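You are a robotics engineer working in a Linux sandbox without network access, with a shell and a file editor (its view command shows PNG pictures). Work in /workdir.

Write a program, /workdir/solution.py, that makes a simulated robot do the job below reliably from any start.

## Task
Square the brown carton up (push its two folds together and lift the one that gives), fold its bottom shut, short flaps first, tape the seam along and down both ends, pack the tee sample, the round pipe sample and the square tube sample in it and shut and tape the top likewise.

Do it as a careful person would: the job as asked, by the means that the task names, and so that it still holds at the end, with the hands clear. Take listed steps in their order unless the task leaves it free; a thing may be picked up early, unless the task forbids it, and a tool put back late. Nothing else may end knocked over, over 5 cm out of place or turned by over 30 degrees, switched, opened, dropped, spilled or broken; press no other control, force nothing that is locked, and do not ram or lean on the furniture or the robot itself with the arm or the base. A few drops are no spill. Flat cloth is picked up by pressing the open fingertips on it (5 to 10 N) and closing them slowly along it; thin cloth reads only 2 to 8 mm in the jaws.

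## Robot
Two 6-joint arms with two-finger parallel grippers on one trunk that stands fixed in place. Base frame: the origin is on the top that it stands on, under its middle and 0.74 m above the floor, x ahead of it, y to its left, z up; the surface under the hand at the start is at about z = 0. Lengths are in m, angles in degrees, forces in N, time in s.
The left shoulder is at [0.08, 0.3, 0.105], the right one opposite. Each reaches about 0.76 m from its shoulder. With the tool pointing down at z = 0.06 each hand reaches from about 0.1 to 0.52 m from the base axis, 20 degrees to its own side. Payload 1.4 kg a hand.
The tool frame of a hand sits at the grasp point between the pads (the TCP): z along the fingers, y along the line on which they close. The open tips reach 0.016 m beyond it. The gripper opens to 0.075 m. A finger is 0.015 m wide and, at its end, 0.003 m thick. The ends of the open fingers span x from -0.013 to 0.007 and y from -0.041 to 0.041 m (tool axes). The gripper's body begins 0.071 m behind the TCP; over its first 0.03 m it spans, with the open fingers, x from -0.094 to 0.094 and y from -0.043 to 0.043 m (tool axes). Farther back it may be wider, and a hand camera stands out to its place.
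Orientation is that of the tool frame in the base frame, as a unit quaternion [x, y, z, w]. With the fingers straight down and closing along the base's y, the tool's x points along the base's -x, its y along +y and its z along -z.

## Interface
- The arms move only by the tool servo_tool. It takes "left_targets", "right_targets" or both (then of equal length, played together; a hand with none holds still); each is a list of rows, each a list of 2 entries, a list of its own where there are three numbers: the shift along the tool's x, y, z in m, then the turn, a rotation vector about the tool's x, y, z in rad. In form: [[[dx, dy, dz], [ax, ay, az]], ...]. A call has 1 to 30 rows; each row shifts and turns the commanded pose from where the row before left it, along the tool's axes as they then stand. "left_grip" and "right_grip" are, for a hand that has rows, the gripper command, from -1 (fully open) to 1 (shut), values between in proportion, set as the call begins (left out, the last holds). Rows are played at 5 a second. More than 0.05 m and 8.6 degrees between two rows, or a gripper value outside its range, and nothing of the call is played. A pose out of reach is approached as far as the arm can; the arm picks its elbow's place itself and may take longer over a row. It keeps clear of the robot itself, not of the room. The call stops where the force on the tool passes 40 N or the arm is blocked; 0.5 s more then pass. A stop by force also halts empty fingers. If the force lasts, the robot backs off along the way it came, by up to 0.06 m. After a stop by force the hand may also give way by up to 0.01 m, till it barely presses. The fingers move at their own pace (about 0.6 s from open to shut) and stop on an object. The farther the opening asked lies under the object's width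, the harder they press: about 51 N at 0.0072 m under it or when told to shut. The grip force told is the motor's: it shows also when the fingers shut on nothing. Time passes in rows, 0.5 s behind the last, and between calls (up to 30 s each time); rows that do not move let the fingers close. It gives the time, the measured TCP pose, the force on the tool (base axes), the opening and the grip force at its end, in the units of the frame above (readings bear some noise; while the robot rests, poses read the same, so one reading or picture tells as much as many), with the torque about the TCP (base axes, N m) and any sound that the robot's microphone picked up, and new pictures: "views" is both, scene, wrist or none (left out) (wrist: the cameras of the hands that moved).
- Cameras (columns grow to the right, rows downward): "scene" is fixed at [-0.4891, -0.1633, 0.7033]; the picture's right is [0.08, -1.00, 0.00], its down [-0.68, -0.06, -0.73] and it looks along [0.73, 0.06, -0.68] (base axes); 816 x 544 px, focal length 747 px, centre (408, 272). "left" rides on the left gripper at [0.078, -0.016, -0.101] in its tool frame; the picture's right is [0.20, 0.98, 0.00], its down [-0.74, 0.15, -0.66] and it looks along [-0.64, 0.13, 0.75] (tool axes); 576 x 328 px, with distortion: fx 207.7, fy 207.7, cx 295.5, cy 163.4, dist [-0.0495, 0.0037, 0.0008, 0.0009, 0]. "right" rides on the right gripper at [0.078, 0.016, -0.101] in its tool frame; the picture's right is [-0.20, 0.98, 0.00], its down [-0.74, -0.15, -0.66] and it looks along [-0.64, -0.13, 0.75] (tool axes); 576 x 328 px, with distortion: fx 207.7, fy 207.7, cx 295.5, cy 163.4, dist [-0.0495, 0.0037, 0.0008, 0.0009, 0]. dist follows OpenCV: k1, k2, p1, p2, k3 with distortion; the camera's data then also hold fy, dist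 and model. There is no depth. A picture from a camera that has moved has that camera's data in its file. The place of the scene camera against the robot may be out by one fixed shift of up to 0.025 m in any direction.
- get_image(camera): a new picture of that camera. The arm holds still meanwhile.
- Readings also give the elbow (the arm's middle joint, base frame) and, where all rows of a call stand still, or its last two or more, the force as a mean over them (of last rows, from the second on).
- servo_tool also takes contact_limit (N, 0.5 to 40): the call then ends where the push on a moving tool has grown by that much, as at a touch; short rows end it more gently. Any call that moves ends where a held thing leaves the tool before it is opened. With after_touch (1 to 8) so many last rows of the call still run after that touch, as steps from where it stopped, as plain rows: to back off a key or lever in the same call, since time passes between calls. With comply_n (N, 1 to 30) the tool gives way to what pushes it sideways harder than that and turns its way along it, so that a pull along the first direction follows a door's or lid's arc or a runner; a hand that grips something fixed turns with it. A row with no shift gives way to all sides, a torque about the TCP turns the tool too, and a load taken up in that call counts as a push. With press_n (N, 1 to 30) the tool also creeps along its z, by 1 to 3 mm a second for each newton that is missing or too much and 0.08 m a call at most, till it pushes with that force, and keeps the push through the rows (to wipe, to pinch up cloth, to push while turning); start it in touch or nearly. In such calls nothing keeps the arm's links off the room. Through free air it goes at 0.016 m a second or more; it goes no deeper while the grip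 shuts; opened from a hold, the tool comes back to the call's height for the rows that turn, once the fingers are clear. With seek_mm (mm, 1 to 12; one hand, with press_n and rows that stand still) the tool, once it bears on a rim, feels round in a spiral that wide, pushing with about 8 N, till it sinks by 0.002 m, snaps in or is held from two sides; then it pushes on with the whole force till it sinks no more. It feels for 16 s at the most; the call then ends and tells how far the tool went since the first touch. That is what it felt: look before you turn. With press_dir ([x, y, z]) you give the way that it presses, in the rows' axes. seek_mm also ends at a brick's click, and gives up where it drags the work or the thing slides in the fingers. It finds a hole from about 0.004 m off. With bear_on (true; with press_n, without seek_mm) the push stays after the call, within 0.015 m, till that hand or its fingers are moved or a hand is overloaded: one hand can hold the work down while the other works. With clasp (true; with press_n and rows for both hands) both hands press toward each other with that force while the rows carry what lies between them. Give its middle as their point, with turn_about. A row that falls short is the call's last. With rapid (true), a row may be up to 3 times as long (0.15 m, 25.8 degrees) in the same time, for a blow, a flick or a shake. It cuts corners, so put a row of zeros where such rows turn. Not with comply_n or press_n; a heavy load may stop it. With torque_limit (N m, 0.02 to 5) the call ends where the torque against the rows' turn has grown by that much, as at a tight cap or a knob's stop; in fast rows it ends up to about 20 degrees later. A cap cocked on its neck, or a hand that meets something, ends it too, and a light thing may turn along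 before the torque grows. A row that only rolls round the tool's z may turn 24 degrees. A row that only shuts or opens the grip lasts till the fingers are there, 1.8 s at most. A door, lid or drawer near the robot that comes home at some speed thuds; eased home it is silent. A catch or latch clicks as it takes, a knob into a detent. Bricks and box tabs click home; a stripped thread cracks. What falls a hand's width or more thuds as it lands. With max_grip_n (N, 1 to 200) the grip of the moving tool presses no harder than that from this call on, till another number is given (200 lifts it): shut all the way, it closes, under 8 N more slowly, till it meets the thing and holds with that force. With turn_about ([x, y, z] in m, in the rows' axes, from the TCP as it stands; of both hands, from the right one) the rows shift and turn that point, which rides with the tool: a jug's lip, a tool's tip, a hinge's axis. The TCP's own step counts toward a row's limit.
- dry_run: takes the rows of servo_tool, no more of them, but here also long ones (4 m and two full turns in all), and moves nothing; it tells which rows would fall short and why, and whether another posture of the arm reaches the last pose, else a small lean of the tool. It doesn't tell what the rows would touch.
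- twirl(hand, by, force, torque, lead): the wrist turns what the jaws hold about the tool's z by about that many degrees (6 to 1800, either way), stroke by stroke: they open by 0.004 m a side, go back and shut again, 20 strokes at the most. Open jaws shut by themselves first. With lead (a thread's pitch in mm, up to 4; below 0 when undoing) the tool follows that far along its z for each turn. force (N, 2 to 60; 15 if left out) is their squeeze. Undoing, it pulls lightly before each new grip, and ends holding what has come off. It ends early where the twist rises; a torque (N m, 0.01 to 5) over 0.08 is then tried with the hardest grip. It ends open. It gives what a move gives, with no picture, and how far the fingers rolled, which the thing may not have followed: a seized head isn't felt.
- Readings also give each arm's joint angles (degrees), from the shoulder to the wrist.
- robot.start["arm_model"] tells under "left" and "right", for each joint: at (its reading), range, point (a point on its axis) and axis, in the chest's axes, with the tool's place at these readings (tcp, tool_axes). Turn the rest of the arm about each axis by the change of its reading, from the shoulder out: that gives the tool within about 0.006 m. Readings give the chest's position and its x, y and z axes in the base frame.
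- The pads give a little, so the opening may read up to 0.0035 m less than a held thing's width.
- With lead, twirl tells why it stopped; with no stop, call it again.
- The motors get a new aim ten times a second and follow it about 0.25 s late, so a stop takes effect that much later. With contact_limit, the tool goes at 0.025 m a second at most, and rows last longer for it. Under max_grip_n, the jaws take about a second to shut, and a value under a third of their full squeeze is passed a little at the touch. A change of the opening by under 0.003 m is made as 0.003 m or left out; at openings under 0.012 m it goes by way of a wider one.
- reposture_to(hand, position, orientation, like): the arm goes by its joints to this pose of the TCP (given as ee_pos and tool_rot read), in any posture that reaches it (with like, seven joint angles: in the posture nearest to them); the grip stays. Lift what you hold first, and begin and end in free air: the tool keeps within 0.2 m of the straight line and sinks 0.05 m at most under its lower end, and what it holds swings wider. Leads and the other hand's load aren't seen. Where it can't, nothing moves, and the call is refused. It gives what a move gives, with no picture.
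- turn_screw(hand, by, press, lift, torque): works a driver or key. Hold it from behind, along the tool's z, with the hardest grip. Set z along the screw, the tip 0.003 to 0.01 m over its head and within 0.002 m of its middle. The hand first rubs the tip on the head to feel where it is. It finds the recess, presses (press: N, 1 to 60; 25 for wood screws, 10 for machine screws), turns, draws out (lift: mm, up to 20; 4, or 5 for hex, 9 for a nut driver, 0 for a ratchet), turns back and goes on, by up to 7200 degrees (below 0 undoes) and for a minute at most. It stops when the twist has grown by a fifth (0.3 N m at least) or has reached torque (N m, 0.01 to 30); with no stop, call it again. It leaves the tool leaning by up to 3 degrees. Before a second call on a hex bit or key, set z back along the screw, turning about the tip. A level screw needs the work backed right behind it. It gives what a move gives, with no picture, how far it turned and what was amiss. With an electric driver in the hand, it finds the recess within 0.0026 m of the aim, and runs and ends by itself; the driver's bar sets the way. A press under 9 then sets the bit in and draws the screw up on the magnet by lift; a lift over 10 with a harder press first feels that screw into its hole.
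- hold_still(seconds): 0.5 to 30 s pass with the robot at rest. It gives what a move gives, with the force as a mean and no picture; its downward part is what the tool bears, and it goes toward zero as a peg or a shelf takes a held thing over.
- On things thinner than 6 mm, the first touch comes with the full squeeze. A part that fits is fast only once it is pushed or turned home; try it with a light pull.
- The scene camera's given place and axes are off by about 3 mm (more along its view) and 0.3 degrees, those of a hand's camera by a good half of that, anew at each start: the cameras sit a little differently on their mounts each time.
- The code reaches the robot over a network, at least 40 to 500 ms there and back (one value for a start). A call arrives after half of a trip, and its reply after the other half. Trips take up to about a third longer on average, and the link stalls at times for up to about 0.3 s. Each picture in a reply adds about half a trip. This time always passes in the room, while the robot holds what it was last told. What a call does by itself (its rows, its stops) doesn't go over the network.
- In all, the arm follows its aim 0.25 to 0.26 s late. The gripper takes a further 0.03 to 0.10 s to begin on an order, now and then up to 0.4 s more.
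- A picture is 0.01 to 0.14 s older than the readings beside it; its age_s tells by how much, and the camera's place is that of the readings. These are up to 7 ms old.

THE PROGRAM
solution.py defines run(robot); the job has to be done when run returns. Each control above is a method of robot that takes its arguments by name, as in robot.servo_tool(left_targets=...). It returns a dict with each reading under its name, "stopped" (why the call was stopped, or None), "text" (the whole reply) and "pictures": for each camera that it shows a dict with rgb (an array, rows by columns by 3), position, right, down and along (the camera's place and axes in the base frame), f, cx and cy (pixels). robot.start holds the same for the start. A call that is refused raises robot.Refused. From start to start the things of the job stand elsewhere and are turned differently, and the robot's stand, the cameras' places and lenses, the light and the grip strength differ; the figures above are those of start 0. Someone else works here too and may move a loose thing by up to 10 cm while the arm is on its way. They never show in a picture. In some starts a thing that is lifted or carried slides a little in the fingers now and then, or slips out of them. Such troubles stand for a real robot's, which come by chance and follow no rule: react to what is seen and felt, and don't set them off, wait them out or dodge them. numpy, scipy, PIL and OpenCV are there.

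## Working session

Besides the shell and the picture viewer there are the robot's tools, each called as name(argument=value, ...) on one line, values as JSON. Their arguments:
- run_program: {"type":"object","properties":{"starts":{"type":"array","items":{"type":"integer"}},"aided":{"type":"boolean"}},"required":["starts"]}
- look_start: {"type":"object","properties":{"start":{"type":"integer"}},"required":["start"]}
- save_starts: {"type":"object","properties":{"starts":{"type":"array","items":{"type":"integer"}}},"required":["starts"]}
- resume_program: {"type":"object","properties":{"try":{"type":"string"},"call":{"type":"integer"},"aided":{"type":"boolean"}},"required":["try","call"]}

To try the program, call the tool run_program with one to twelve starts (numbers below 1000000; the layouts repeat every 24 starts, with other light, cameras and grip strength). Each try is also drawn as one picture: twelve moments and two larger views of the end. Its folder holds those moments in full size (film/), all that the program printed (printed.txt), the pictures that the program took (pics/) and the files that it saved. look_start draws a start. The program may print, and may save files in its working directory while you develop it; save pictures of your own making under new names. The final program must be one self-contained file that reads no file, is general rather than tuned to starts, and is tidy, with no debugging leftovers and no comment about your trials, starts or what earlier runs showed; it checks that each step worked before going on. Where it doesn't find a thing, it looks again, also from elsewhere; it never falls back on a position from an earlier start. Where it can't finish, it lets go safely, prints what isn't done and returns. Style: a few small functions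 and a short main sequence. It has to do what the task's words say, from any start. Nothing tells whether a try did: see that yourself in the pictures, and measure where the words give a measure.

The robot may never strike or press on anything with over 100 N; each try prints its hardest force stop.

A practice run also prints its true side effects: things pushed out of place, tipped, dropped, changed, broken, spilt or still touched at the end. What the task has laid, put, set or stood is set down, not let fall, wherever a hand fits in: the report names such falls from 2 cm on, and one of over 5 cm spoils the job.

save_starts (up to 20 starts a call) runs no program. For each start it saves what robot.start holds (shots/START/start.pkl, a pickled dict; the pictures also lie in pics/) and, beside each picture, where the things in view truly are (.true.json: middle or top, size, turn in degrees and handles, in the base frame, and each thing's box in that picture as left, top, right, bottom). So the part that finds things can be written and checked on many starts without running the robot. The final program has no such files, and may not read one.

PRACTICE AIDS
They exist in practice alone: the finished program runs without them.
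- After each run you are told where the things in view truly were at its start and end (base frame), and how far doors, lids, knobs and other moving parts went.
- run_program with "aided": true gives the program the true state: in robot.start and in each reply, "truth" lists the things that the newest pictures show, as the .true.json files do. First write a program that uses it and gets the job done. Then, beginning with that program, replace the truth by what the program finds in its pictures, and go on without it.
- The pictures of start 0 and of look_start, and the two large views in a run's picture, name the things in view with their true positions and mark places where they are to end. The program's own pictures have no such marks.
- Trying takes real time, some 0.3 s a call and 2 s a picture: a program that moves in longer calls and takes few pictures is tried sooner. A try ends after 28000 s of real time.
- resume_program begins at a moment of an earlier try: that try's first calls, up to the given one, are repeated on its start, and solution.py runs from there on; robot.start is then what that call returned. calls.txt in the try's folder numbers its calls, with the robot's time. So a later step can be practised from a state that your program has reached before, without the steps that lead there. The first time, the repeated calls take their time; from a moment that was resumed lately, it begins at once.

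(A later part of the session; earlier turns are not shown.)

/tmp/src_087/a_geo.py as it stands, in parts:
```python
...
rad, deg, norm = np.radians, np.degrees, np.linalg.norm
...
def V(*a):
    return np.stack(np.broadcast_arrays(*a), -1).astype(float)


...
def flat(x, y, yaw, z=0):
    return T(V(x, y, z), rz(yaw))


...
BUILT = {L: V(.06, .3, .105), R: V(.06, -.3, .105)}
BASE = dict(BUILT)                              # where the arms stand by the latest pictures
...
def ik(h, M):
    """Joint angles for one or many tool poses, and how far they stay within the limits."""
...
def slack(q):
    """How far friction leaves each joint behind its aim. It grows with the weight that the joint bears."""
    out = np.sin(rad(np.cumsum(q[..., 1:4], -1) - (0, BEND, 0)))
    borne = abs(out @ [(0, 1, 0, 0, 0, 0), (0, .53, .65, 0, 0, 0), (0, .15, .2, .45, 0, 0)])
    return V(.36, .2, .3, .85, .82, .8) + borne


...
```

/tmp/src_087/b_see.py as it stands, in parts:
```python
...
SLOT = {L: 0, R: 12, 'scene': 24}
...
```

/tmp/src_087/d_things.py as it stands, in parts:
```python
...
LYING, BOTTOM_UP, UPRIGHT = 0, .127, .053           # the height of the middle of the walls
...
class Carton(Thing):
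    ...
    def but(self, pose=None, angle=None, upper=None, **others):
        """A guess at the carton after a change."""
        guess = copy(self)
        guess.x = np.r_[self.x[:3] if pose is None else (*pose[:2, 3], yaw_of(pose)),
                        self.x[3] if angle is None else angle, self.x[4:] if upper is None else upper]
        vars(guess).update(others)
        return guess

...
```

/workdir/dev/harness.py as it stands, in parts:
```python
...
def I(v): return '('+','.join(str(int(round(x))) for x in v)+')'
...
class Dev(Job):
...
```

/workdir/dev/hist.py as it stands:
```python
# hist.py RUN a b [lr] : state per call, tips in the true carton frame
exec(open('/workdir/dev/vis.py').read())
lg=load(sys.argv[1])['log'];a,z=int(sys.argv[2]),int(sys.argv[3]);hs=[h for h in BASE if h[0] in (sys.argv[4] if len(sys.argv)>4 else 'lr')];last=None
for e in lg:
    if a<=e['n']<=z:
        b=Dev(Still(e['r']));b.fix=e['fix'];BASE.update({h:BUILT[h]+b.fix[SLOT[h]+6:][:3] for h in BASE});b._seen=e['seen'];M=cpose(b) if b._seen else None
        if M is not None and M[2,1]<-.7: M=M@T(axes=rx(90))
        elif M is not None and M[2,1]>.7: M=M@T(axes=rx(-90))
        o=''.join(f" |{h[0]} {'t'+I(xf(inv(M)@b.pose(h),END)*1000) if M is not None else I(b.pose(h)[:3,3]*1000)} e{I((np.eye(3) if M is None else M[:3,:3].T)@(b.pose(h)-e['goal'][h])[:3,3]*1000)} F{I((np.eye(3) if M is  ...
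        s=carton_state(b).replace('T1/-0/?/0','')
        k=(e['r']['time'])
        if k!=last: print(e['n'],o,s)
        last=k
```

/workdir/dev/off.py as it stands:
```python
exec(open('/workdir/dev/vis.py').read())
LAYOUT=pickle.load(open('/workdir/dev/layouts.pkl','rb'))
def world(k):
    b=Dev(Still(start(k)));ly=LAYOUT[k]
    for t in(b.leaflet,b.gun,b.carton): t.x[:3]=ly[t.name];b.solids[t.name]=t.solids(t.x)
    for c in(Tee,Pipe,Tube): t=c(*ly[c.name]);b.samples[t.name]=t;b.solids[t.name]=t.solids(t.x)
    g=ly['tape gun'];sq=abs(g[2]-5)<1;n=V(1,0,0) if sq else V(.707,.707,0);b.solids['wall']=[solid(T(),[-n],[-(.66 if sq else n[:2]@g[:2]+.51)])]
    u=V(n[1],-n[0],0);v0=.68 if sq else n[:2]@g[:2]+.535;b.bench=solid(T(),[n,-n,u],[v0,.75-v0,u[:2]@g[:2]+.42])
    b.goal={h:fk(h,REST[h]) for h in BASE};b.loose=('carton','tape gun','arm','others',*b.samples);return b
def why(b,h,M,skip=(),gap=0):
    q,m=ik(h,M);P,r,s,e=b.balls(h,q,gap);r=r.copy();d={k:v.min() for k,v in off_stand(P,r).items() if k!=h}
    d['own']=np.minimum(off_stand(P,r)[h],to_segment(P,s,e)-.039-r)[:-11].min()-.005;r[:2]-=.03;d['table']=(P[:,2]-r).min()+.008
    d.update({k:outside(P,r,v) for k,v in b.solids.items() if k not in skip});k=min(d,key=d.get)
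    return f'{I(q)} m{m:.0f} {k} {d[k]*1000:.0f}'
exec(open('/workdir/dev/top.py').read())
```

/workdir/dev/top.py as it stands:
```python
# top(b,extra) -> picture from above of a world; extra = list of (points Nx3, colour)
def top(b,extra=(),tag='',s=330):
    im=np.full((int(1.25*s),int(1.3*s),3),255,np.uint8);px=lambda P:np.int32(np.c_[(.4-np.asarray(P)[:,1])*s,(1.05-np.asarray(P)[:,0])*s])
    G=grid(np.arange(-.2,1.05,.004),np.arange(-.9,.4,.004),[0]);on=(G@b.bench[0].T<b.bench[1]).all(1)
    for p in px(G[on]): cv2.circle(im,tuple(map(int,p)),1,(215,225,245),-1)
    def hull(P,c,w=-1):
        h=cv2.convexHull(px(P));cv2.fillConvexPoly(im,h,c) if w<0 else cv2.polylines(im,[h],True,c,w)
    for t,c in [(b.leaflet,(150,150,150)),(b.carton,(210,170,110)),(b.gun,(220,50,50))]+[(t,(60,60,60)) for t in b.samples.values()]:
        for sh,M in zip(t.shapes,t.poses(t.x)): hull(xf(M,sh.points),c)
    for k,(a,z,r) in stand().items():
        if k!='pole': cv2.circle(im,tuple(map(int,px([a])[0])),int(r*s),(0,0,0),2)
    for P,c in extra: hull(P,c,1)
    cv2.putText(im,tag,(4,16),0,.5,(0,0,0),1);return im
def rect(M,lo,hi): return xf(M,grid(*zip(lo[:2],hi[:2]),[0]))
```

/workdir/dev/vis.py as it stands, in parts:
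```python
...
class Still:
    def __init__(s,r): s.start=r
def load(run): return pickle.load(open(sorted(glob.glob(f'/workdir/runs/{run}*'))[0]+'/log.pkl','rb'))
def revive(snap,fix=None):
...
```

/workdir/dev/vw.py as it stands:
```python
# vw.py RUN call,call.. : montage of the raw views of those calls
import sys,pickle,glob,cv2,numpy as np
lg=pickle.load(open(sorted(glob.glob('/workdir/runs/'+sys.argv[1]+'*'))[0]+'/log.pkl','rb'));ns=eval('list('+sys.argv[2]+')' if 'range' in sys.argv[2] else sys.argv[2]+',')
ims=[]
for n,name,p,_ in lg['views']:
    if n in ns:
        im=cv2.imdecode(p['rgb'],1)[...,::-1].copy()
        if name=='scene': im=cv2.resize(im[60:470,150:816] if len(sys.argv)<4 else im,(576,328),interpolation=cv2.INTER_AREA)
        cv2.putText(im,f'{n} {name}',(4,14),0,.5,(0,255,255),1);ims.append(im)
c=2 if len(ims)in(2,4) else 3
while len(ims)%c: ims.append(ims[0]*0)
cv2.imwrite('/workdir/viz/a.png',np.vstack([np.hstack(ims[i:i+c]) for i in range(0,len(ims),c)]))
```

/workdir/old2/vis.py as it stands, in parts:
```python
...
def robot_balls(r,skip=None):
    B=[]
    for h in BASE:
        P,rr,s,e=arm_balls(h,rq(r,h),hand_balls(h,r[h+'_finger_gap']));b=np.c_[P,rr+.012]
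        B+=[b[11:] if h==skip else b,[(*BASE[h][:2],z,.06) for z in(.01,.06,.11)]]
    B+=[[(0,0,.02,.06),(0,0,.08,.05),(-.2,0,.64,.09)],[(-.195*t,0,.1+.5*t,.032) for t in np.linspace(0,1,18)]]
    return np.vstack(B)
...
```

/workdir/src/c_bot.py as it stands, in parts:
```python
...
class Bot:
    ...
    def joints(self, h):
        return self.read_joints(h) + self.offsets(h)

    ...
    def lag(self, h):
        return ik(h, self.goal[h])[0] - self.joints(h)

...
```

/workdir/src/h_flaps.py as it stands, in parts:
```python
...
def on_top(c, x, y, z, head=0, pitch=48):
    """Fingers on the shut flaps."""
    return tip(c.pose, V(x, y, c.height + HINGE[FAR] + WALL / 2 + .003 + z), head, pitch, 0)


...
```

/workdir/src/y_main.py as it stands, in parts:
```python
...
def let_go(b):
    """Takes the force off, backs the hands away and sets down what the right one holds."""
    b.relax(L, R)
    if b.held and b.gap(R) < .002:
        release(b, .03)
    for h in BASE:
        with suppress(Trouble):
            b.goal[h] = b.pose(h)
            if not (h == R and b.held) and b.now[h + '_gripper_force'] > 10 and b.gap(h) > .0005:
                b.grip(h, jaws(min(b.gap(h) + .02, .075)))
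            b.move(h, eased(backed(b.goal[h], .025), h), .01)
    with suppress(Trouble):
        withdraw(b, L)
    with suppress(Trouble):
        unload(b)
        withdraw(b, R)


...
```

```bash
cd /workdir && cat src/d_things.py
```

```text
# ---------------------------------------------------------------- the things

LONG, SHORT, FLAP, WALL = .11, .075, .075, .004     # half sides within the carton, a flap's length, the card
LYING, BOTTOM_UP, UPRIGHT = 0, .127, .053           # the height of the middle of the walls
SHUT = V(94, 90, 94, 90)
HINGE = V(.0465, .0505, .0465, .0505)               # from the middle of the walls to the hinge of each flap


class Grasp:
    """Jaws that open so far and shut to this width, in the frame S on a thing.

    The hand may vary its place along S, its head, its pitch and its roll by the span."""

    def __init__(self, S, pitch, span, width, opening, aside=0):
        self.S, self.usual, self.span = S, (0, 0, pitch, 0), span
        self.width, self.opening, self.aside = width, opening, aside

    def pose(self, along, head, pitch, roll):
        return self.S @ T(V(along, 0, 0), pointing(head, pitch, roll)) @ T(Y * self.aside)


class Thing:
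    """Something on the bench at x (place, turn and what else may vary), with shapes, their poses and colour probes.

    A probe is a set of points with a score each for bench, card, orange, red, green and plain."""
    spread, span, parts = V(.02, .02, 8), V(.13, .13, 30), T()[None]
    home = None                                     # where it was before the robot moved it
    contrast = 1                                    # how much of its outline stands out

    def __init__(self, *x):
        self.x = V(*x)

    @property
    def pose(self):
        return flat(*self.x[:3])

    def poses(self, x):
        return np.broadcast_to(flat(*x) @ self.parts, (len(self.shapes), 4, 4))

    def solids(self, x):
        return [solid(M, s.normals, s.offsets) for s, M in zip(self.shapes, self.poses(x))]


class Leaflet(Thing):
    name, contrast, parts = 'leaflet', .58, T([(0, -.0965, 0), (0, 0, 0)], rx(V(-26.8, 0)))
    shapes = [block((-.21, 0, 0), (.21, .001, .297), PLAIN, .02),
              block((-.21, -.096, 0), (.21, .096, .001), PLAIN, .02)]
    probes = [(xf(parts[0], grid(np.linspace(-.2, .2, 9), [0], np.linspace(.008, .285, 7))), (-2, .5, .5, 0, -1, .5)),
              (xf(parts[0], grid([-.15, -.05, .05, .15], [0], [.05, .07, .17, .19])), (-1, .8, .8, 0, -1, -.4)),
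              (xf(parts[0], grid(np.linspace(-.2, .2, 9), [0], [.008])), (-1, -.5, -1, -1, -1, .4)),
              (grid(np.linspace(-.24, .24, 11), [-.112], [0]), (.7, .3, 0, 0, 0, -.7)),
              (grid([-.235, .235], [-.1, -.08], [0]), (.5, .2, 0, 0, 0, -.5))]

    def solids(self, x):
        return [solid(flat(*x), [X, -X, Z, (0, -.893, .451), (0, .977, .214), -Y], [.21, .21, .266, .087, .094, .097])]


class Gun(Thing):
    name = 'tape gun'
    shapes = [drum(.038, .01, .053, .005, .053, ORANGE), drum(.038, .01, .037, .005, .055, RED),
              block((-.153, -.028, .015), (-.028, -.006, .043), RED, .008)]
    probes = [(grid(np.linspace(-.145, -.04, 8), [-.017], [.035]), (-.5, -.5, 0, 1, -.5, -.3)),
              (grid([.02, .056], [-.008, .028], [.055]), (-.3, -.3, 0, .6, -.3, -.2)),
              (rz(np.arange(0, 360, 45))[:, :, 0] * .045 + (.038, .01, .052), (-.4, 0, .6, 0, -.4, -.2))]

    balls = np.array([(.141, -.05, .029, .028), (.093, -.021, .029, .03), (.038, .01, .029, .058)]
                     + [(x, -.017, .029, .022) for x in (-.04, -.075, -.11, -.14)])
    weight, span = 4.2, V(.13, .13, 60)

    def solids(self, x):
        return [box(flat(*x), (-.154, -.03, 0), (0, 0, .045)), box(flat(*x), (-.02, -.063, 0), (.154, .063, .058))]

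    def grasps(self, upright):
        return [Grasp(T((-.062, -.018, .023), rz(175)), 80, (.008, 1, 15, 28), .022, .06)]


class Carton(Thing):
    """x goes on with the angle of its walls and those of its upper flaps. It lies as long as its height is 0."""
    name, height, lower = 'carton', LYING, np.zeros(4)
    spread = V(.02, .02, 8, 6, 2, 2, 2, 2)
    shapes = ([block((0, -w, -h), (WALL, w, h), CARD) for w, h in zip((SHORT, LONG) * 2, HINGE)]
              + [block((-WALL / 2, WALL - w, 0), (WALL / 2, w - WALL, FLAP), CARD) for w in (SHORT, LONG) * 4])

    def but(self, pose=None, angle=None, upper=None, **others):
        """A guess at the carton after a change."""
        guess = copy(self)
        guess.x = np.r_[self.x[:3] if pose is None else (*pose[:2, 3], yaw_of(pose)),
                        self.x[3] if angle is None else angle, self.x[4:] if upper is None else upper]
        vars(guess).update(others)
        return guess

    def folded(self, flap, angle):
        return self.but(upper=np.where(np.arange(4) == flap, angle, self.x[4:]))

    def poses(self, x):
        """Poses of the walls (facing +x, +y, -x, -y), their upper flaps and their lower flaps."""
        side = rz(-x[3])[:, 0] * SHORT
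        middle = T(Z * self.height) if self.height else T(ry(-x[3])[:, 0] * SHORT + Z * WALL, rx(-90))
        walls = flat(*x[:3]) @ middle @ T([X * LONG, -side, -X * LONG, side], rz(V(90 - x[3], 90, 270 - x[3], 270)))
        return np.concatenate([walls] + [walls @ T(axes=rx(a)) @ T(V(WALL / 2, 0, HINGE), ry(-bent))
                                         for a, bent in ((0, x[4:]), (180, self.lower))])

    @property
    def probes(self):
        P = marks(self.shapes, self.poses(np.r_[0, 0, 0, self.x[3:]]))
        middle, half = (P.max(0) + P.min(0)) / 2, (P.max(0) - P.min(0)) / 2
        rim = grid(*[np.linspace(-1, 1, 7)] * 2, [0])
        return [(middle + (P[::len(P) // 70] - middle) * .9, (-1.5, 1, 1, 0, -.5, -.5)),
                (rim[abs(rim).max(1) == 1] * (half + .012) + middle * (1, 1, 0), (.3, -.3, 0, 0, 0, 0))]


class Sample(Thing):
    """A grey piece of metal; half is half its size, and width is what the jaws hold of it."""
    spread, span, weight = V(.015, .015, 15), V(.13, .13, 90), 1

    @property
    def probes(self):
        ring = grid(*[np.linspace(-1, 1, 5)] * 2, [0])
        P = marks(self.shapes, self.poses(np.zeros(3)))
        return [(P[::3] * .8 + Z * .003, (-1, -1, -1, -1, -1, 1)),
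                (ring[abs(ring).max(1) == 1] * (self.half + .007), (.5, 0, 0, 0, 0, -.5))]

    @property
    def balls(self):
        return V(V(-1, 0, 1) * (self.half[0] - self.half[1]), 0, self.half[2], self.half[1] + .004)

    def solids(self, x):
        return [box(flat(*x), self.half * (-1, -1, 0), self.half * (1, 1, 2))]

    def grasps(self, upright):
        z, span = (self.half[2] * 2 - .003, (.001, 1, 7, 3)) if upright else (self.half[2] + .007, (.018, 28, 55, 12))
        return [Grasp(T(Z * z, rz(head)), 90, span, self.width, self.width + .04) for head in (0, 180)]


class Tee(Sample):
    name, half, width = 'tee sample', V(.04, .024, .018), .005
    shapes = [block((-.04, -.024, 0), (.04, .024, .005), PLAIN, .006),
              block((-.04, -.0025, 0), (.04, .0025, .036), PLAIN, .006)]


class Pipe(Sample):
    name, half = 'round pipe sample', V(.024, .024, .019)
    shapes = [drum(0, 0, .024, 0, .038, PLAIN)]

    def grasps(self, upright):
        """Upright, it is taken by its wall."""
        z, *way = (.036, (.0001, 90, 7, 3), .006, .024, .022) if upright else (.026, (.0001, 90, 55, 12), .048, .075)
        return [Grasp(T(Z * z, rz(head - self.x[2])), 90, *way) for head in (0, 180)]


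class Tube(Sample):
    name, half, width = 'square tube sample', V(.045, .015, .015), .03
    shapes = [block((-.045, -.015, 0), (.045, .015, .03), PLAIN, .006)]


class Held(Thing):
    """A thing in a hand that is at a known pose; x is by how much it has slipped and turned there."""
    spread = V(.004, .004, .004, 2.5, 6, 2.5)

    def __init__(self, hand, thing, hold):
        super().__init__(*np.zeros(6))
        self.hand, self.shapes, self.hold = hand, thing.shapes, hold

    def slipped(self, x):
        return T(x[:3], rot(rad(x[3:]))) @ self.hold

    def poses(self, x):
        return np.broadcast_to(self.hand @ self.slipped(x), (len(self.shapes), 4, 4))


def locate(b, thing, views, x, play):
    """Fits the thing's numbers and the robot's misreadings together; gives the share of outline met first."""
    n, strain = len(x), np.zeros(len(DOUBT))
    for h, pushes in b.push.items():
        strain[SLOT[h]:][:9] = sum(norm(force) for force, _ in pushes + b.borne[h]) / 15
    doubt = b.doubt + np.diag(DOUBT * strain) ** 2
    for view in views:
        view.screens = [] if isinstance(thing, (Carton, Leaflet)) else b.solids.get('carton', [])
    x, spread, share = refine(views, thing.shapes, lambda x: (thing.poses(x[:n]), [v.camera(x[n:]) for v in views]),
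                              np.r_[x, b.fix], block_diag(np.diag(thing.spread ** 2), doubt), play)
    return share, x[:n], x[n:], spread[n:, n:]


def seek(b, thing, views, span, play):
    """The best fit for the thing within the span around where it was last."""
    def vacant(x, y):
        return outside(V(x, y, .003)[..., None, :], 0, taken) > 0

    taken = b.obstacles([thing.name, 'clutter', 'wall']) if isinstance(thing, Sample) else []
    fit = locate(b, thing, views, thing.x, play)
    if fit[0] > (.7 * thing.contrast if norm(fit[1][:2] - thing.x[:2]) < .015 else .85) and vacant(*fit[1][:2]):
        return fit
    b.align(views)
    span, step, probes = V(*span), np.minimum(V(*span) / 4, (.025, .025, 12)), thing.probes
    x = optimise(lambda *x: suit(views, probes, flat(*x)) + 9 * vacant(*x[:2]), thing.x[:3], span, step,
                 int(np.prod(1 + 2 * span / step)))
    fits = fit, locate(b, thing, views, np.r_[x, thing.x[3:]], play)
    return max(((share * vacant(*x[:2]), x, *rest) for share, x, *rest in fits), key=lambda fit: fit[0])


def note(b, thing):
    b.solids[thing.name] = thing.solids(thing.x)


def find(b, guesses, views, span=None, play=.02, least=.3):
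    """Gives that guess at a thing which the views bear out best, and notes where it is. None if they show none."""
    fits = [(seek(b, guess, views, span or guess.span, play), guess) for guess in guesses]
    (share, x, fix, doubt), thing = max(fits, key=lambda fit: fit[0][0])
    if share < least * thing.contrast:
        return None
    thing.x, thing.share = x, share
    note(b, thing)
    if share > .7 and not b.held and not any(b.push.values()):
        b.correct(fix, doubt)
    return thing
```

```bash
cd /workdir && cat > dev/q1.py <<'E'
exec(open('/workdir/dev/off.py').read())
b=world(0)
for pose in ((.31,-.2,-50),(.317,-.21,-46),(.303,-.207,-44),(.29,-.19,-44),(.33,-.22,-56),(.29,-.18,-56),(.325,-.21,-53),(.31,-.2,-46),(.3,-.2,-46)):
  for hgt in (BOTTOM_UP,UPRIGHT):
    c=b.carton.but(flat(*pose),90,height=hgt)
    print(pose,hgt,[why(b,L,on_top(c,-.04,.033,z),['carton','leaflet','tape gun']) for z in (.065,0)], why(b,L,on_top(c,-.045,0,.07,0,36),['carton','leaflet','tape gun']),why(b,L,on_top(c,-.04,0,.03,0,45),['carton','leaflet','tape gun']))
E
python3 dev/q1.py
```

```text
(0.31, -0.2, -50) 0.127 ['(-63,37,30,72,-9,-10) m5 table 120', '(-63,25,64,49,-9,-10) m39 table 126'] (-69,19,65,44,-15,-11) m44 table 128 (-68,27,57,53,-12,-13) m35 table 125
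(0.31, -0.2, -50) 0.053 ['(-63,25,67,47,-9,-10) m41 table 126', '(-63,24,84,31,-9,-10) m57 table 126'] (-69,15,87,26,-15,-11) m62 table 129 (-68,23,79,34,-12,-13) m54 table 127
(0.317, -0.21, -46) 0.127 ['(-64,45,14,80,-12,-14) m-4 table 115', '(-64,29,59,52,-12,-14) m36 table 124'] (-70,23,58,47,-19,-15) m38 table 126 (-68,32,48,57,-16,-16) m23 table 123
(0.317, -0.21, -46) 0.053 ['(-64,28,62,49,-12,-14) m39 table 124', '(-64,27,79,33,-12,-14) m55 table 125'] (-70,19,81,28,-19,-15) m60 table 128 (-68,27,73,37,-16,-16) m51 table 125
(0.303, -0.207, -44) 0.127 ['(-66,42,19,79,-15,-17) m1 table 117', '(-66,27,62,51,-15,-17) m37 table 125'] (-72,22,59,48,-23,-18) m40 table 127 (-71,31,50,57,-18,-20) m26 table 123
(0.303, -0.207, -44) 0.053 ['(-66,26,65,49,-15,-17) m39 table 125', '(-66,25,82,34,-15,-17) m54 table 126'] (-72,18,82,29,-23,-18) m59 table 128 (-71,26,75,37,-18,-20) m51 table 125
(0.29, -0.19, -44) 0.127 ['(-67,30,41,69,-15,-17) m15 table 124', '(-67,22,70,49,-15,-17) m39 table 127'] (-74,17,67,46,-23,-18) m42 table 128 (-72,25,60,54,-19,-20) m34 table 126
(0.29, -0.19, -44) 0.053 ['(-67,21,72,47,-15,-17) m41 table 127', '(-67,20,88,32,-15,-17) m56 pole 126'] (-74,14,88,28,-23,-18) m60 pole 118 (-72,21,82,36,-19,-20) m52 pole 120
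(0.33, -0.22, -56) 0.127 ['(-60,47,14,78,-3,-3) m-14 own 113', '(-60,34,52,53,-3,-3) m28 table 122'] (-65,24,57,45,-7,-5) m37 table 126 (-65,34,45,56,-6,-6) m19 table 122
(0.33, -0.22, -56) 0.053 ['(-60,33,55,50,-3,-3) m33 table 122', '(-60,30,74,34,-3,-3) m54 table 124'] (-65,20,81,26,-7,-5) m62 table 128 (-65,29,71,35,-6,-6) m53 table 124
(0.29, -0.18, -56) 0.127 ['(-62,25,49,64,-4,-5) m24 table 126', '(-62,19,74,46,-4,-5) m42 table 128'] (-68,11,75,41,-10,-7) m47 table 130 (-67,19,69,48,-8,-8) m40 table 128
(0.29, -0.18, -56) 0.053 ['(-62,18,77,43,-4,-5) m45 table 128', '(-62,18,92,28,-4,-5) m60 table 128'] (-68,8,95,23,-10,-7) m65 table 130 (-67,16,89,31,-8,-8) m57 table 129
(0.325, -0.21, -53) 0.127 ['(-61,46,14,79,-5,-6) m-6 own 112', '(-61,30,58,51,-5,-6) m37 table 124'] (-66,22,61,44,-11,-8) m43 table 127 (-65,31,51,54,-9,-9) m26 table 123
(0.325, -0.21, -53) 0.053 ['(-61,29,61,48,-5,-6) m40 table 124', '(-61,28,78,32,-5,-6) m56 table 125'] (-66,18,83,25,-11,-8) m63 table 128 (-65,26,75,34,-9,-9) m54 table 125
(0.31, -0.2, -46) 0.127 ['(-64,37,28,74,-12,-14) m4 table 120', '(-64,26,64,50,-12,-14) m38 table 126'] (-70,20,63,46,-20,-15) m42 table 128 (-69,28,54,55,-16,-17) m32 table 124
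(0.31, -0.2, -46) 0.053 ['(-64,25,67,48,-12,-14) m40 table 126', '(-64,24,83,32,-12,-14) m56 table 126'] (-70,16,85,27,-20,-15) m61 table 129 (-69,24,77,36,-16,-17) m52 table 126
(0.3, -0.2, -46) 0.127 ['(-66,35,32,72,-13,-15) m7 table 121', '(-66,25,65,50,-13,-15) m38 table 126'] (-72,19,64,46,-21,-16) m42 table 128 (-70,27,56,55,-17,-18) m33 table 125
(0.3, -0.2, -46) 0.053 ['(-66,24,68,47,-13,-15) m41 table 126', '(-66,23,84,32,-13,-15) m56 table 127'] (-72,16,86,27,-21,-16) m61 table 129 (-70,24,79,36,-17,-18) m52 table 126
```

```bash
cd /workdir && sed -n '/== s1/,$p' runs/088_start12/printed.txt | cut -c1-230 | head -60; python3 dev/hist.py 088_start12 340 416 | cut -c1-200 | awk 'NR%2==0' | head -50
```

```text
== s1 @302 t566 W2.0 C(211,-212,6)(-72,0,0)
#308 find carton 3v 0.91 (187,-143,-72,2,0,0,0,0)  err (-1,-1)(0,0)
#326 find carton 3v 0.87 (239,-182,-54,2,0,1,0,1)  err (-1,-1)(0,0)
#331 find carton 3v 0.88 (239,-181,-54,2,0,2,-1,0)  err (-1,0)(0,0)
#349 find carton 3v 0.90 (243,-182,-53,2,0,2,0,0)  err (-1,-1)(0,0)
#354 find carton 3v 0.94 (242,-183,-53,2,0,2,0,1)  err (-2,-2)(0,0)
   dry left hand would fall short: row 1, 2, 3 (row 1: the arm would meet the robot's body; short by 0.023 m and 5.0 degrees; no clear posture reaches the last pose from here; it does with the tool turned by
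   dry left hand would fall short: row 1 (row 1: the arm would meet the robot's body; short by 0.013 m and 2.0 degrees; no clear posture reaches the last pose from here; it does with the tool turned by [-13.
   dry left hand would fall short: row 1 (row 1: the arm would meet the robot's body; short by 0.003 m and 1.0 degrees; no clear posture reaches the last pose from here; it does with the tool turned by [-12.
#401 find carton 3v 0.83 (237,-169,-54,35,-1,2,1,1) g0 err (0,1)(0,-1)
#407 find carton 3v 0.83 (236,-169,-54,35,0,2,1,0)  err (-1,1)(0,-1)
   dry left hand would fall short: row 1, 2, 3 (row 1: the arm would meet the robot's body; short by 0.057 m and 10.0 degrees; no clear posture reaches the last pose from here; it does with the tool turned b
   dry left hand would fall short: row 1, 2, 3 (row 1: the arm would meet the robot's body; short by 0.049 m and 9.0 degrees; no clear posture reaches the last pose from here; it does with the tool turned by
   dry left hand would fall short: row 1, 2, 3 (row 1: the arm would meet the robot's body; short by 0.042 m and 7.0 degrees; no clear posture reaches the last pose from here; it does with the tool turned by
   dry left hand would fall short: row 1 (row 1: the arm would meet the robot's body; short by 0.033 m and 6.0 degrees; no clear posture reaches the last pose from here; it does with the tool turned by [-12.
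   dry left hand would fall short: row 1 (row 1: the arm would meet the robot's body; short by 0.025 m and 4.0 degrees; no clear posture reaches the last pose from here; it does with the tool turned by [-12.
TROUBLE #415 the arms would meet the robot ['square_up:1514', 'lean_over:1485', 'press:661', 'move:643', 'play:2421', 'play:619']
#422 find carton 3v 0.85 (238,-168,-54,35,0,2,2,0) g2 err (1,2)(0,-1)
#430 find carton 3v 0.83 (237,-168,-54,34,0,2,2,1)  err (0,2)(0,-1)
   dry left hand would fall short: row 1, 2, 3 (row 1: the arm would meet the robot's body; short by 0.056 m and 10.0 degrees; no clear posture reaches the last pose from here; it does with the tool turned b
   dry left hand would fall short: row 1, 2, 3 (row 1: the arm would meet the robot's body; short by 0.049 m and 9.0 degrees; no clear posture reaches the last pose from here; it does with the tool turned by
   dry left hand would fall short: row 1, 2, 3 (row 1: the arm would meet the robot's body; short by 0.042 m and 8.0 degrees; no clear posture reaches the last pose from here; it does with the tool turned by
   dry left hand would fall short: row 1 (row 1: the arm would meet the robot's body; short by 0.034 m and 6.0 degrees; no clear posture reaches the last pose from here; it does with the tool turned by [-12.
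   dry left hand would fall short: row 1 (row 1: the arm would meet the robot's body; short by 0.025 m and 4.0 degrees; no clear posture reaches the last pose from here; it does with the tool turned by [-12.
TROUBLE #438 the arms would meet the robot ['square_up:1514', 'lean_over:1485', 'press:661', 'move:643', 'play:2421', 'play:619']
ENOUGH
== end @438 t725 W35.6 T1/-0/0/0 C(273,-219,47)(-54,0,0)

                                                                                                                                                                                                                                      
341  |l t(-161,11,1) e(-1,-3,-1) F(1,4,18) g0 |r t(25,31,-1) e(2,0,5) F(4,2,9) g0 W2.0 C(284,-243,6)(-53,0,0)
343  |l t(-160,16,1) e(-9,-14,-1) F(-8,-2,11) g0 |r t(29,32,0) e(-5,-7,1) F(-7,-7,3) g0 W2.0 C(285,-243,6)(-53,0,0)
345  |l t(-160,16,1) e(-6,-10,-1) F(-10,-3,11) g0 |r t(30,33,-1) e(-1,-2,0) F(-5,-5,4) g0 W2.0 C(290,-243,6)(-53,0,0)
350  |l t(-220,-6,8) e(-22,-6,-25) F(7,0,0) g0 |r t(31,32,39) e(-1,0,-1) F(0,0,-3) g0 W2.0 C(289,-241,6)(-53,0,0)
355  |l t(-221,-7,-5) e(-23,-6,-18) F(-2,4,12) g0 |r t(218,-6,23) e(1,-2,-1) F(-10,-2,-2) g0 W2.0 C(289,-241,6)(-53,0,0)
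357  |l t(-197,-5,13) e(0,-4,-1) F(-4,-1,-1) g0 |r t(218,-6,23) e(1,-2,-1) F(-10,-2,-2) g0 W2.0 C(289,-241,6)(-53,0,0)
359  |l t(-203,0,-5) e(-6,1,-10) F(1,0,2) g0 |r t(218,-6,24) e(1,-2,-1) F(-9,-2,-2) g0 W2.0 C(289,-241,6)(-53,0,0)
361  |l t(-203,-1,-6) e(-6,1,-3) F(-3,2,10) g0 |r t(218,-6,24) e(1,-2,-1) F(-11,-2,0) g0 W2.0 C(289,-241,6)(-53,0,0)
367  |l t(-206,-3,-7) e(-3,-3,-1) F(-1,4,16) g0 |r t(218,-6,23) e(1,-2,-1) F(-9,-2,-1) g0 W2.0 C(289,-241,6)(-53,0,0)
369  |l t(-206,-3,-7) e(-3,-3,-1) F(0,5,17) g0 |r t(220,-6,-3) e(2,-1,-1) F(0,0,3) g0 W2.0 C(289,-241,6)(-53,0,0)
371  |l t(-206,-3,-7) e(-3,-3,-1) F(-1,4,17) g0 |r t(221,-6,-8) e(2,-1,2) F(1,0,5) g0 W2.0 C(289,-241,6)(-53,0,0)
373  |l t(-206,-3,-7) e(-3,-3,-1) F(-1,5,17) g0 |r t(220,-5,1) e(2,0,-5) F(1,1,-3) g0 W2.0 C(289,-241,6)(-53,0,0)
375  |l t(-206,-3,-7) e(-3,-3,-1) F(-1,5,17) g0 |r t(209,-3,0) e(3,2,0) F(-1,-1,-3) g0 W2.0 C(289,-241,6)(-53,0,0)
377  |l t(-206,-3,-7) e(-3,-3,-1) F(-1,4,16) g0 |r t(204,-5,-1) e(-1,0,-1) F(10,2,-1) g0 W2.0 C(289,-241,6)(-53,0,0)
379  |l t(-189,-3,-9) e(-3,0,-4) F(-6,2,21) g0 |r t(184,-3,-1) e(-3,1,-1) F(12,2,-1) g0 W2.0 C(280,-227,6)(-53,0,0)
381  |l t(-186,0,-7) e(0,3,-2) F(-18,1,21) g0 |r t(182,-3,-1) e(-6,0,-1) F(20,1,-1) g0 W2.0 C(280,-227,6)(-53,0,0)
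383  |l t(-186,2,-11) e(1,5,-5) F(-26,2,26) g0 |r t(178,-4,-2) e(-10,0,-2) F(24,-3,1) g0 W2.0 C(280,-227,6)(-53,0,0)
385  |l t(-185,2,-14) e(1,5,-5) F(-24,1,25) g0 |r t(180,-3,2) e(-9,5,-11) F(19,-1,-3) g0 W4.2 C(281,-225,9)(-53,0,0)
387  |l t(-182,1,-24) e(2,4,-2) F(-24,2,24) g0 |r t(177,-4,14) e(-12,4,-5) F(24,-2,0) g0 W14.1 C(280,-224,22)(-53,0,0)
389  |l t(-176,-1,-43) e(1,3,-2) F(-18,1,21) g0 |r t(171,-3,32) e(-16,-4,2) F(18,-2,5) g0 W30.2 C(273,-222,41)(-54,0,0)
391  |l t(-160,-3,-65) e(0,1,-2) F(-10,1,21) g0 |r t(154,-3,54) e(-16,-3,0) F(11,-1,7) g0 W52.1 C(263,-207,63)(-54,0,0)
393  |l t(-133,-3,-82) e(-2,0,-4) F(-9,2,21) g0 |r t(127,-2,68) e(-11,-3,-2) F(7,2,5) g0 W77.5 C(245,-184,78)(-54,0,0)
395  |l t(-124,-5,-82) e(-2,0,-5) F(-8,0,21) g0 |r t(117,-2,69) e(4,-7,-3) F(9,0,5) g0 W85.1 T11/-0/0/0 C(238,-178,79)(-56,0,0)
397  |l t(-178,-5,-51) e(-2,0,-4) F(-9,1,21) g0 |r t(247,3,36) e(4,3,3) F(-7,-2,-2) g0 W35.6 T1/-0/0/? C(273,-219,47)(-54,0,0)
402  |l t(-210,-5,-41) e(-21,-6,-23) F(7,-3,0) g0 |r t(242,1,33) e(-1,1,0) F(-7,-1,-3) g0 W35.6 T1/-0/0/? C(273,-219,47)(-54,0,0)
404  |l t(-210,-5,-40) e(-21,-6,-23) F(6,-2,-1) g0 |r t(149,0,72) e(-1,0,0) F(1,-2,2) g75 W35.6 T1/-0/0/0 C(273,-219,47)(-54,0,0)
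409  |l t(-210,-7,-47) e(-24,-6,-8) F(-7,5,18) g0 |r t(149,0,72) e(-2,0,-1) F(1,-1,2) g75 W35.6 T1/-0/0/0 C(273,-219,47)(-54,0,0)
416  |l t(-240,-4,-22) e(-18,-3,-20) F(-1,-1,-5) g0 |r t(149,0,72) e(-2,0,-1) F(0,-2,2) g75 W35.6 T1/-0/0/0 C(273,-219,47)(-54,0,0)
```

```bash
cd /workdir && cat dev/lagq.py; python3 dev/lagq.py 088_start12 348 362 left; python3 dev/lagq.py 088_start12 400 416 left; for s in 4 5 8 11 15 17 18 0 7 14 20; do grep -B1 -A1 "dry left" runs/088_start$s/printed.txt | head -3 | cut -c1-120; done
```

```text
# lagq.py RUN a b h: commanded minus read, per call
exec(open('/workdir/dev/vis.py').read())
lg=load(sys.argv[1])['log'];a,z=int(sys.argv[2]),int(sys.argv[3]);h={'l':L,'r':R}[sys.argv[4]];last=None
for i,e in enumerate(lg):
    if a<=e['n']<=z and e['r']['time']!=last:
        last=e['r']['time'];b=Dev(Still(e['r']));S=lg[i+1]['sent'][h] if i+1<len(lg) else e['sent'][h];M=b.reading(h)
        print(e['n'],f't{last:.0f}','p',I(M[:3,3]*1000),'cmd-read',I((S-M)[:3,3]*1000),f'{dist(S,M)[0]*1000:.0f}mm {dist(S,M)[1]:.0f}d','q',I(b.read_joints(h)),'dq',I((ik(h,S)[0]-b.read_joints(h))*10),'F',I(b.force(h)),str(e['r']['stopped'])[:30] if e['r']['stopped'] else '')
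#92 find carton 3v 0.94 (239,-180,-55,2,1,1,1,1)  err (-1,-3)(0,0)
   dry left hand would fall short: row 1, 2, 3 (row 1: the arm would meet the robot's body; short by 0.005 m and 1.0 deg
#143 find carton 3v 0.86 (243,-175,-57,37,0,1,1,1) g0 err (-1,-3)(0,0)
#110 find carton 3v 0.90 (242,-183,-55,3,1,1,-1,1)  err (-2,-2)(0,1)
   dry left hand would fall short: row 1, 2, 3 (row 1: the arm would meet the robot's body; short by 0.006 m and 1.0 deg
#157 find carton 3v 0.80 (240,-180,-55,38,0,1,-1,1) g0 err (-1,-3)(0,0)
#pins {'left': ('(-5,28,-14)', 0.012), 'right': ('(141,33,43)', 0.016)}
   dry left hand would fall short: row 16 (row 16: the arm would meet the robot's body; short by 0.012 m and 5.0 degrees
   dry left hand would fall short: row 16 (row 16: the arm would meet the robot's body; short by 0.012 m and 5.0 degrees
! room #46 left -0.03
   dry left hand would fall short: row 8, 9, 10, 11, 12, 13 (row 8: the arm would meet the robot's body; short by 0.011 
   dry left hand would fall short: row 8, 9, 10, 11, 12, 13 (row 8: the arm would meet the robot's body; short by 0.011 Traceback (most recent call last):
  File "/workdir/dev/lagq.py", line 3, in <module>
    lg=load(sys.argv[1])['log'];a,z=int(sys.argv[2]),int(sys.argv[3]);h={'l':L,'r':R}[sys.argv[4]];last=None
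                                                                        ~~~~~~~~~~~~~^^^^^^^^^^^^^
KeyError: 'left'
Traceback (most recent call last):
  File "/workdir/dev/lagq.py", line 3, in <module>
    lg=load(sys.argv[1])['log'];a,z=int(sys.argv[2]),int(sys.argv[3]);h={'l':L,'r':R}[sys.argv[4]];last=None
                                                                        ~~~~~~~~~~~~~^^^^^^^^^^^^^
KeyError: 'left'
```

```bash
cd /workdir && python3 dev/vw.py 088_start12 "range(405,408)" full
```

```text
(no output)
```

View /workdir/viz/a.png

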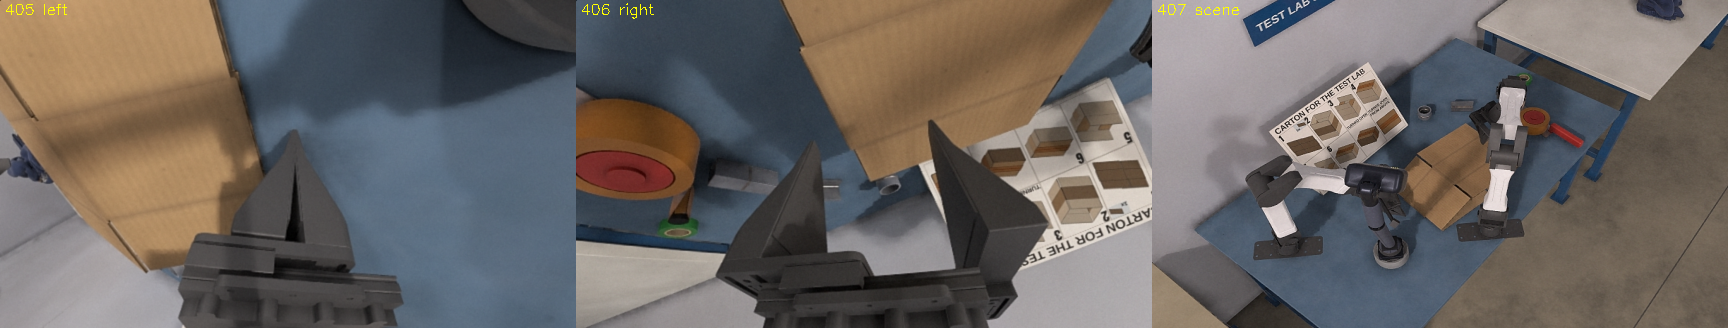

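```bash
cd /workdir && python3 dev/lagq.py 088_start12 346 362 l; python3 dev/lagq.py 088_start12 400 416 l
```

```text
346 t618 p (182,-101,39) cmd-read (13,-12,42) 45mm 5d q (-67,24,97,49,0,-95) dq (11,-23,-53,31,4,9) F (2,0,-4) 
350 t621 p (143,-69,34) cmd-read (13,-14,28) 34mm 5d q (-69,4,131,14,5,-80) dq (14,-19,-22,-10,10,20) F (4,-5,0) 
351 t626 p (143,-70,35) cmd-read (13,-13,27) 33mm 5d q (-69,4,131,13,5,-80) dq (14,-19,-23,-6,8,18) F (3,-5,0) 
355 t627 p (142,-71,23) cmd-read (13,-13,11) 21mm 3d q (-69,6,132,9,5,-80) dq (13,7,-20,-16,6,17) F (2,4,12) 
356 t628 p (146,-71,24) cmd-read (24,-22,32) 46mm 7d q (-68,6,132,9,5,-80) dq (16,-9,-39,-16,-8,17) F (0,2,-1) 
357 t629 p (157,-87,41) cmd-read (25,-16,29) 41mm 6d q (-68,6,130,8,5,-79) dq (20,-9,-37,-6,-8,14) F (-3,2,-1) 
358 t630 p (160,-86,40) cmd-read (22,-11,26) 36mm 4d q (-67,6,130,8,5,-80) dq (19,-9,-39,17,-7,-2) F (-1,2,-2) 
359 t630 p (158,-80,23) cmd-read (22,-10,15) 28mm 4d q (-67,8,131,7,5,-80) dq (20,-2,-21,-10,-7,3) F (1,0,2) 
360 t631 p (158,-80,22) cmd-read (22,-11,12) 27mm 4d q (-67,8,131,7,5,-80) dq (20,3,-18,-18,-8,3) F (-1,0,8) 
361 t632 p (158,-80,22) cmd-read (22,-11,8) 26mm 4d q (-67,8,132,6,5,-80) dq (19,8,-15,-26,-10,4) F (0,4,10) 
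362 t634 p (156,-79,21) cmd-read (13,24,-27) 39mm 8d q (-67,8,132,6,6,-81) dq (19,26,-2,46,-34,9) F (0,3,17) 
400 t678 p (138,-64,34) cmd-read (14,-11,27) 32mm 4d q (-69,3,132,13,5,-82) dq (12,-18,-34,18,-5,6) F (0,0,-3) 
402 t684 p (138,-54,28) cmd-read (16,-12,25) 32mm 5d q (-68,2,135,11,6,-79) dq (19,-19,-20,-8,5,16) F (2,-7,0) 
403 t687 p (138,-54,28) cmd-read (16,-12,25) 32mm 5d q (-68,2,135,11,6,-79) dq (18,-18,-20,-8,5,16) F (1,-6,-1) 
404 t690 p (138,-54,28) cmd-read (16,-12,25) 32mm 5d q (-68,2,135,11,6,-79) dq (18,-18,-21,-7,5,16) F (2,-6,-1) 
408 t692 p (137,-55,22) cmd-read (18,-12,4) 22mm 3d q (-68,2,137,8,6,-79) dq (16,16,-15,-27,-7,3) F (0,6,14) 
409 t693 p (137,-55,22) cmd-read (18,-13,1) 22mm 3d q (-68,3,137,8,7,-79) dq (14,22,-14,-34,-12,3) F (0,9,18) 
410 t694 p (137,-55,21) cmd-read (19,-13,-3) 23mm 3d q (-68,3,137,7,7,-79) dq (12,29,-13,-39,-17,3) F (1,12,22) 
416 t696 p (122,-30,47) cmd-read (14,-13,29) 35mm 4d q (-68,-5,136,19,8,-79) dq (16,-15,-40,16,6,14) F (-1,0,-5) 
```

```bash
cd /workdir && cat > dev/q2.py <<'E'
exec(open('/workdir/dev/vis.py').read())
import sys
for d in sorted(glob.glob('/workdir/runs/'+sys.argv[1]+'*')):
    lg=pickle.load(open(d+'/log.pkl','rb'))['log'];out=''
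    for h in BASE:
        A=[];last=None
        for e,nx in zip(lg,lg[1:]):
            if e['push'][h] or abs(e['bias'][h]).max()>0 or e['r'][h+'_gripper_force']>10 and e['r'][h+'_finger_gap']>.002: continue
            key=tuple(e['r'][h+'_ee_pos'])
            if last is not None and norm(np.subtract(key,last))<.03: last=key;continue
            last=key
            b=Dev(Still(e['r']));b.fix=e['fix'];BASE.update({k:BUILT[k]+b.fix[SLOT[k]+6:][:3] for k in BASE})
            q=ik(h,e['goal'][h])[0];lag=q-b.joints(h)
            if abs(lag).max()>8: continue
            A.append(np.r_[lag,e['side'][h],slack(q),norm((b.pose(h)-e['goal'][h])[:3,3])])
        A=np.array(A);lag,side,sl=A[:,:6],A[:,6:12],A[:,12:18]
        k=[np.linalg.lstsq(np.c_[side[:,j]*sl[:,j],np.ones(len(A))],lag[:,j],rcond=None)[0] for j in range(6)]
        out+=f" |{h[0]} n{len(A)} k{I([1+x[0] for x in k]*V(10))} c{I([x[1]*10 for x in k])} e{I(np.percentile(A[:,18],[50,90])*1000)}"
    print(d.split('start')[-1],out)
E
sed -i 's/I(\[1+x\[0\] for x in k\]\*V(10))/I([10+10*x[0] for x in k])/' dev/q2.py; python3 dev/q2.py 088
```

```text
0  |l n37 k(12,10,10,11,11,12) c(0,0,-1,-3,-1,1) e(3,6) |r n47 k(10,10,10,11,13,10) c(2,-1,-3,3,0,1) e(4,6)
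11  |l n84 k(8,11,11,14,11,10) c(1,0,-4,2,2,3) e(4,8) |r n86 k(8,10,11,10,13,10) c(2,-1,-3,3,1,3) e(4,5)
12  |l n22 k(14,12,7,11,10,16) c(5,-5,-11,1,0,5) e(5,33) |r n45 k(9,10,9,10,10,10) c(0,0,-3,2,-1,0) e(3,6)
14  |l n21 k(12,11,10,13,14,17) c(0,-2,-1,2,1,2) e(3,4) |r n51 k(8,11,10,11,13,13) c(2,-1,-4,4,0,1) e(4,8)
15  |l n76 k(10,11,13,11,12,12) c(-2,2,-6,2,0,0) e(4,7) |r n84 k(9,10,11,10,12,13) c(0,-2,-4,5,0,0) e(4,6)
17  |l n89 k(7,10,11,12,12,9) c(3,-1,-5,4,2,4) e(5,8) |r n87 k(11,11,12,11,13,11) c(0,-4,2,-3,0,1) e(3,6)
18  |l n60 k(6,10,13,14,14,9) c(7,-4,-12,11,4,11) e(11,14) |r n79 k(7,10,11,10,12,14) c(0,2,-5,2,-1,0) e(4,7)
20  |l n45 k(5,11,10,11,10,11) c(-2,1,3,-4,-2,0) e(3,7) |r n72 k(5,12,9,11,9,12) c(7,2,-5,5,10,1) e(4,9)
4  |l n68 k(13,12,10,12,10,13) c(0,-2,2,-2,-1,2) e(3,8) |r n78 k(7,10,10,11,14,11) c(0,-2,1,0,-1,0) e(3,6)
5  |l n63 k(9,8,9,11,10,12) c(-1,-3,4,-2,-2,1) e(3,9) |r n84 k(11,11,12,10,15,13) c(1,0,-3,2,-2,0) e(3,7)
7  |l n69 k(13,11,12,12,11,10) c(-7,-1,-6,6,-1,1) e(7,12) |r n73 k(10,10,9,11,11,15) c(-1,-1,-2,1,-3,-3) e(3,6)
8  |l n69 k(10,10,11,11,11,11) c(1,-2,-3,3,0,1) e(5,10) |r n77 k(9,11,11,11,14,14) c(-1,0,-6,4,-2,-1) e(4,7)
```

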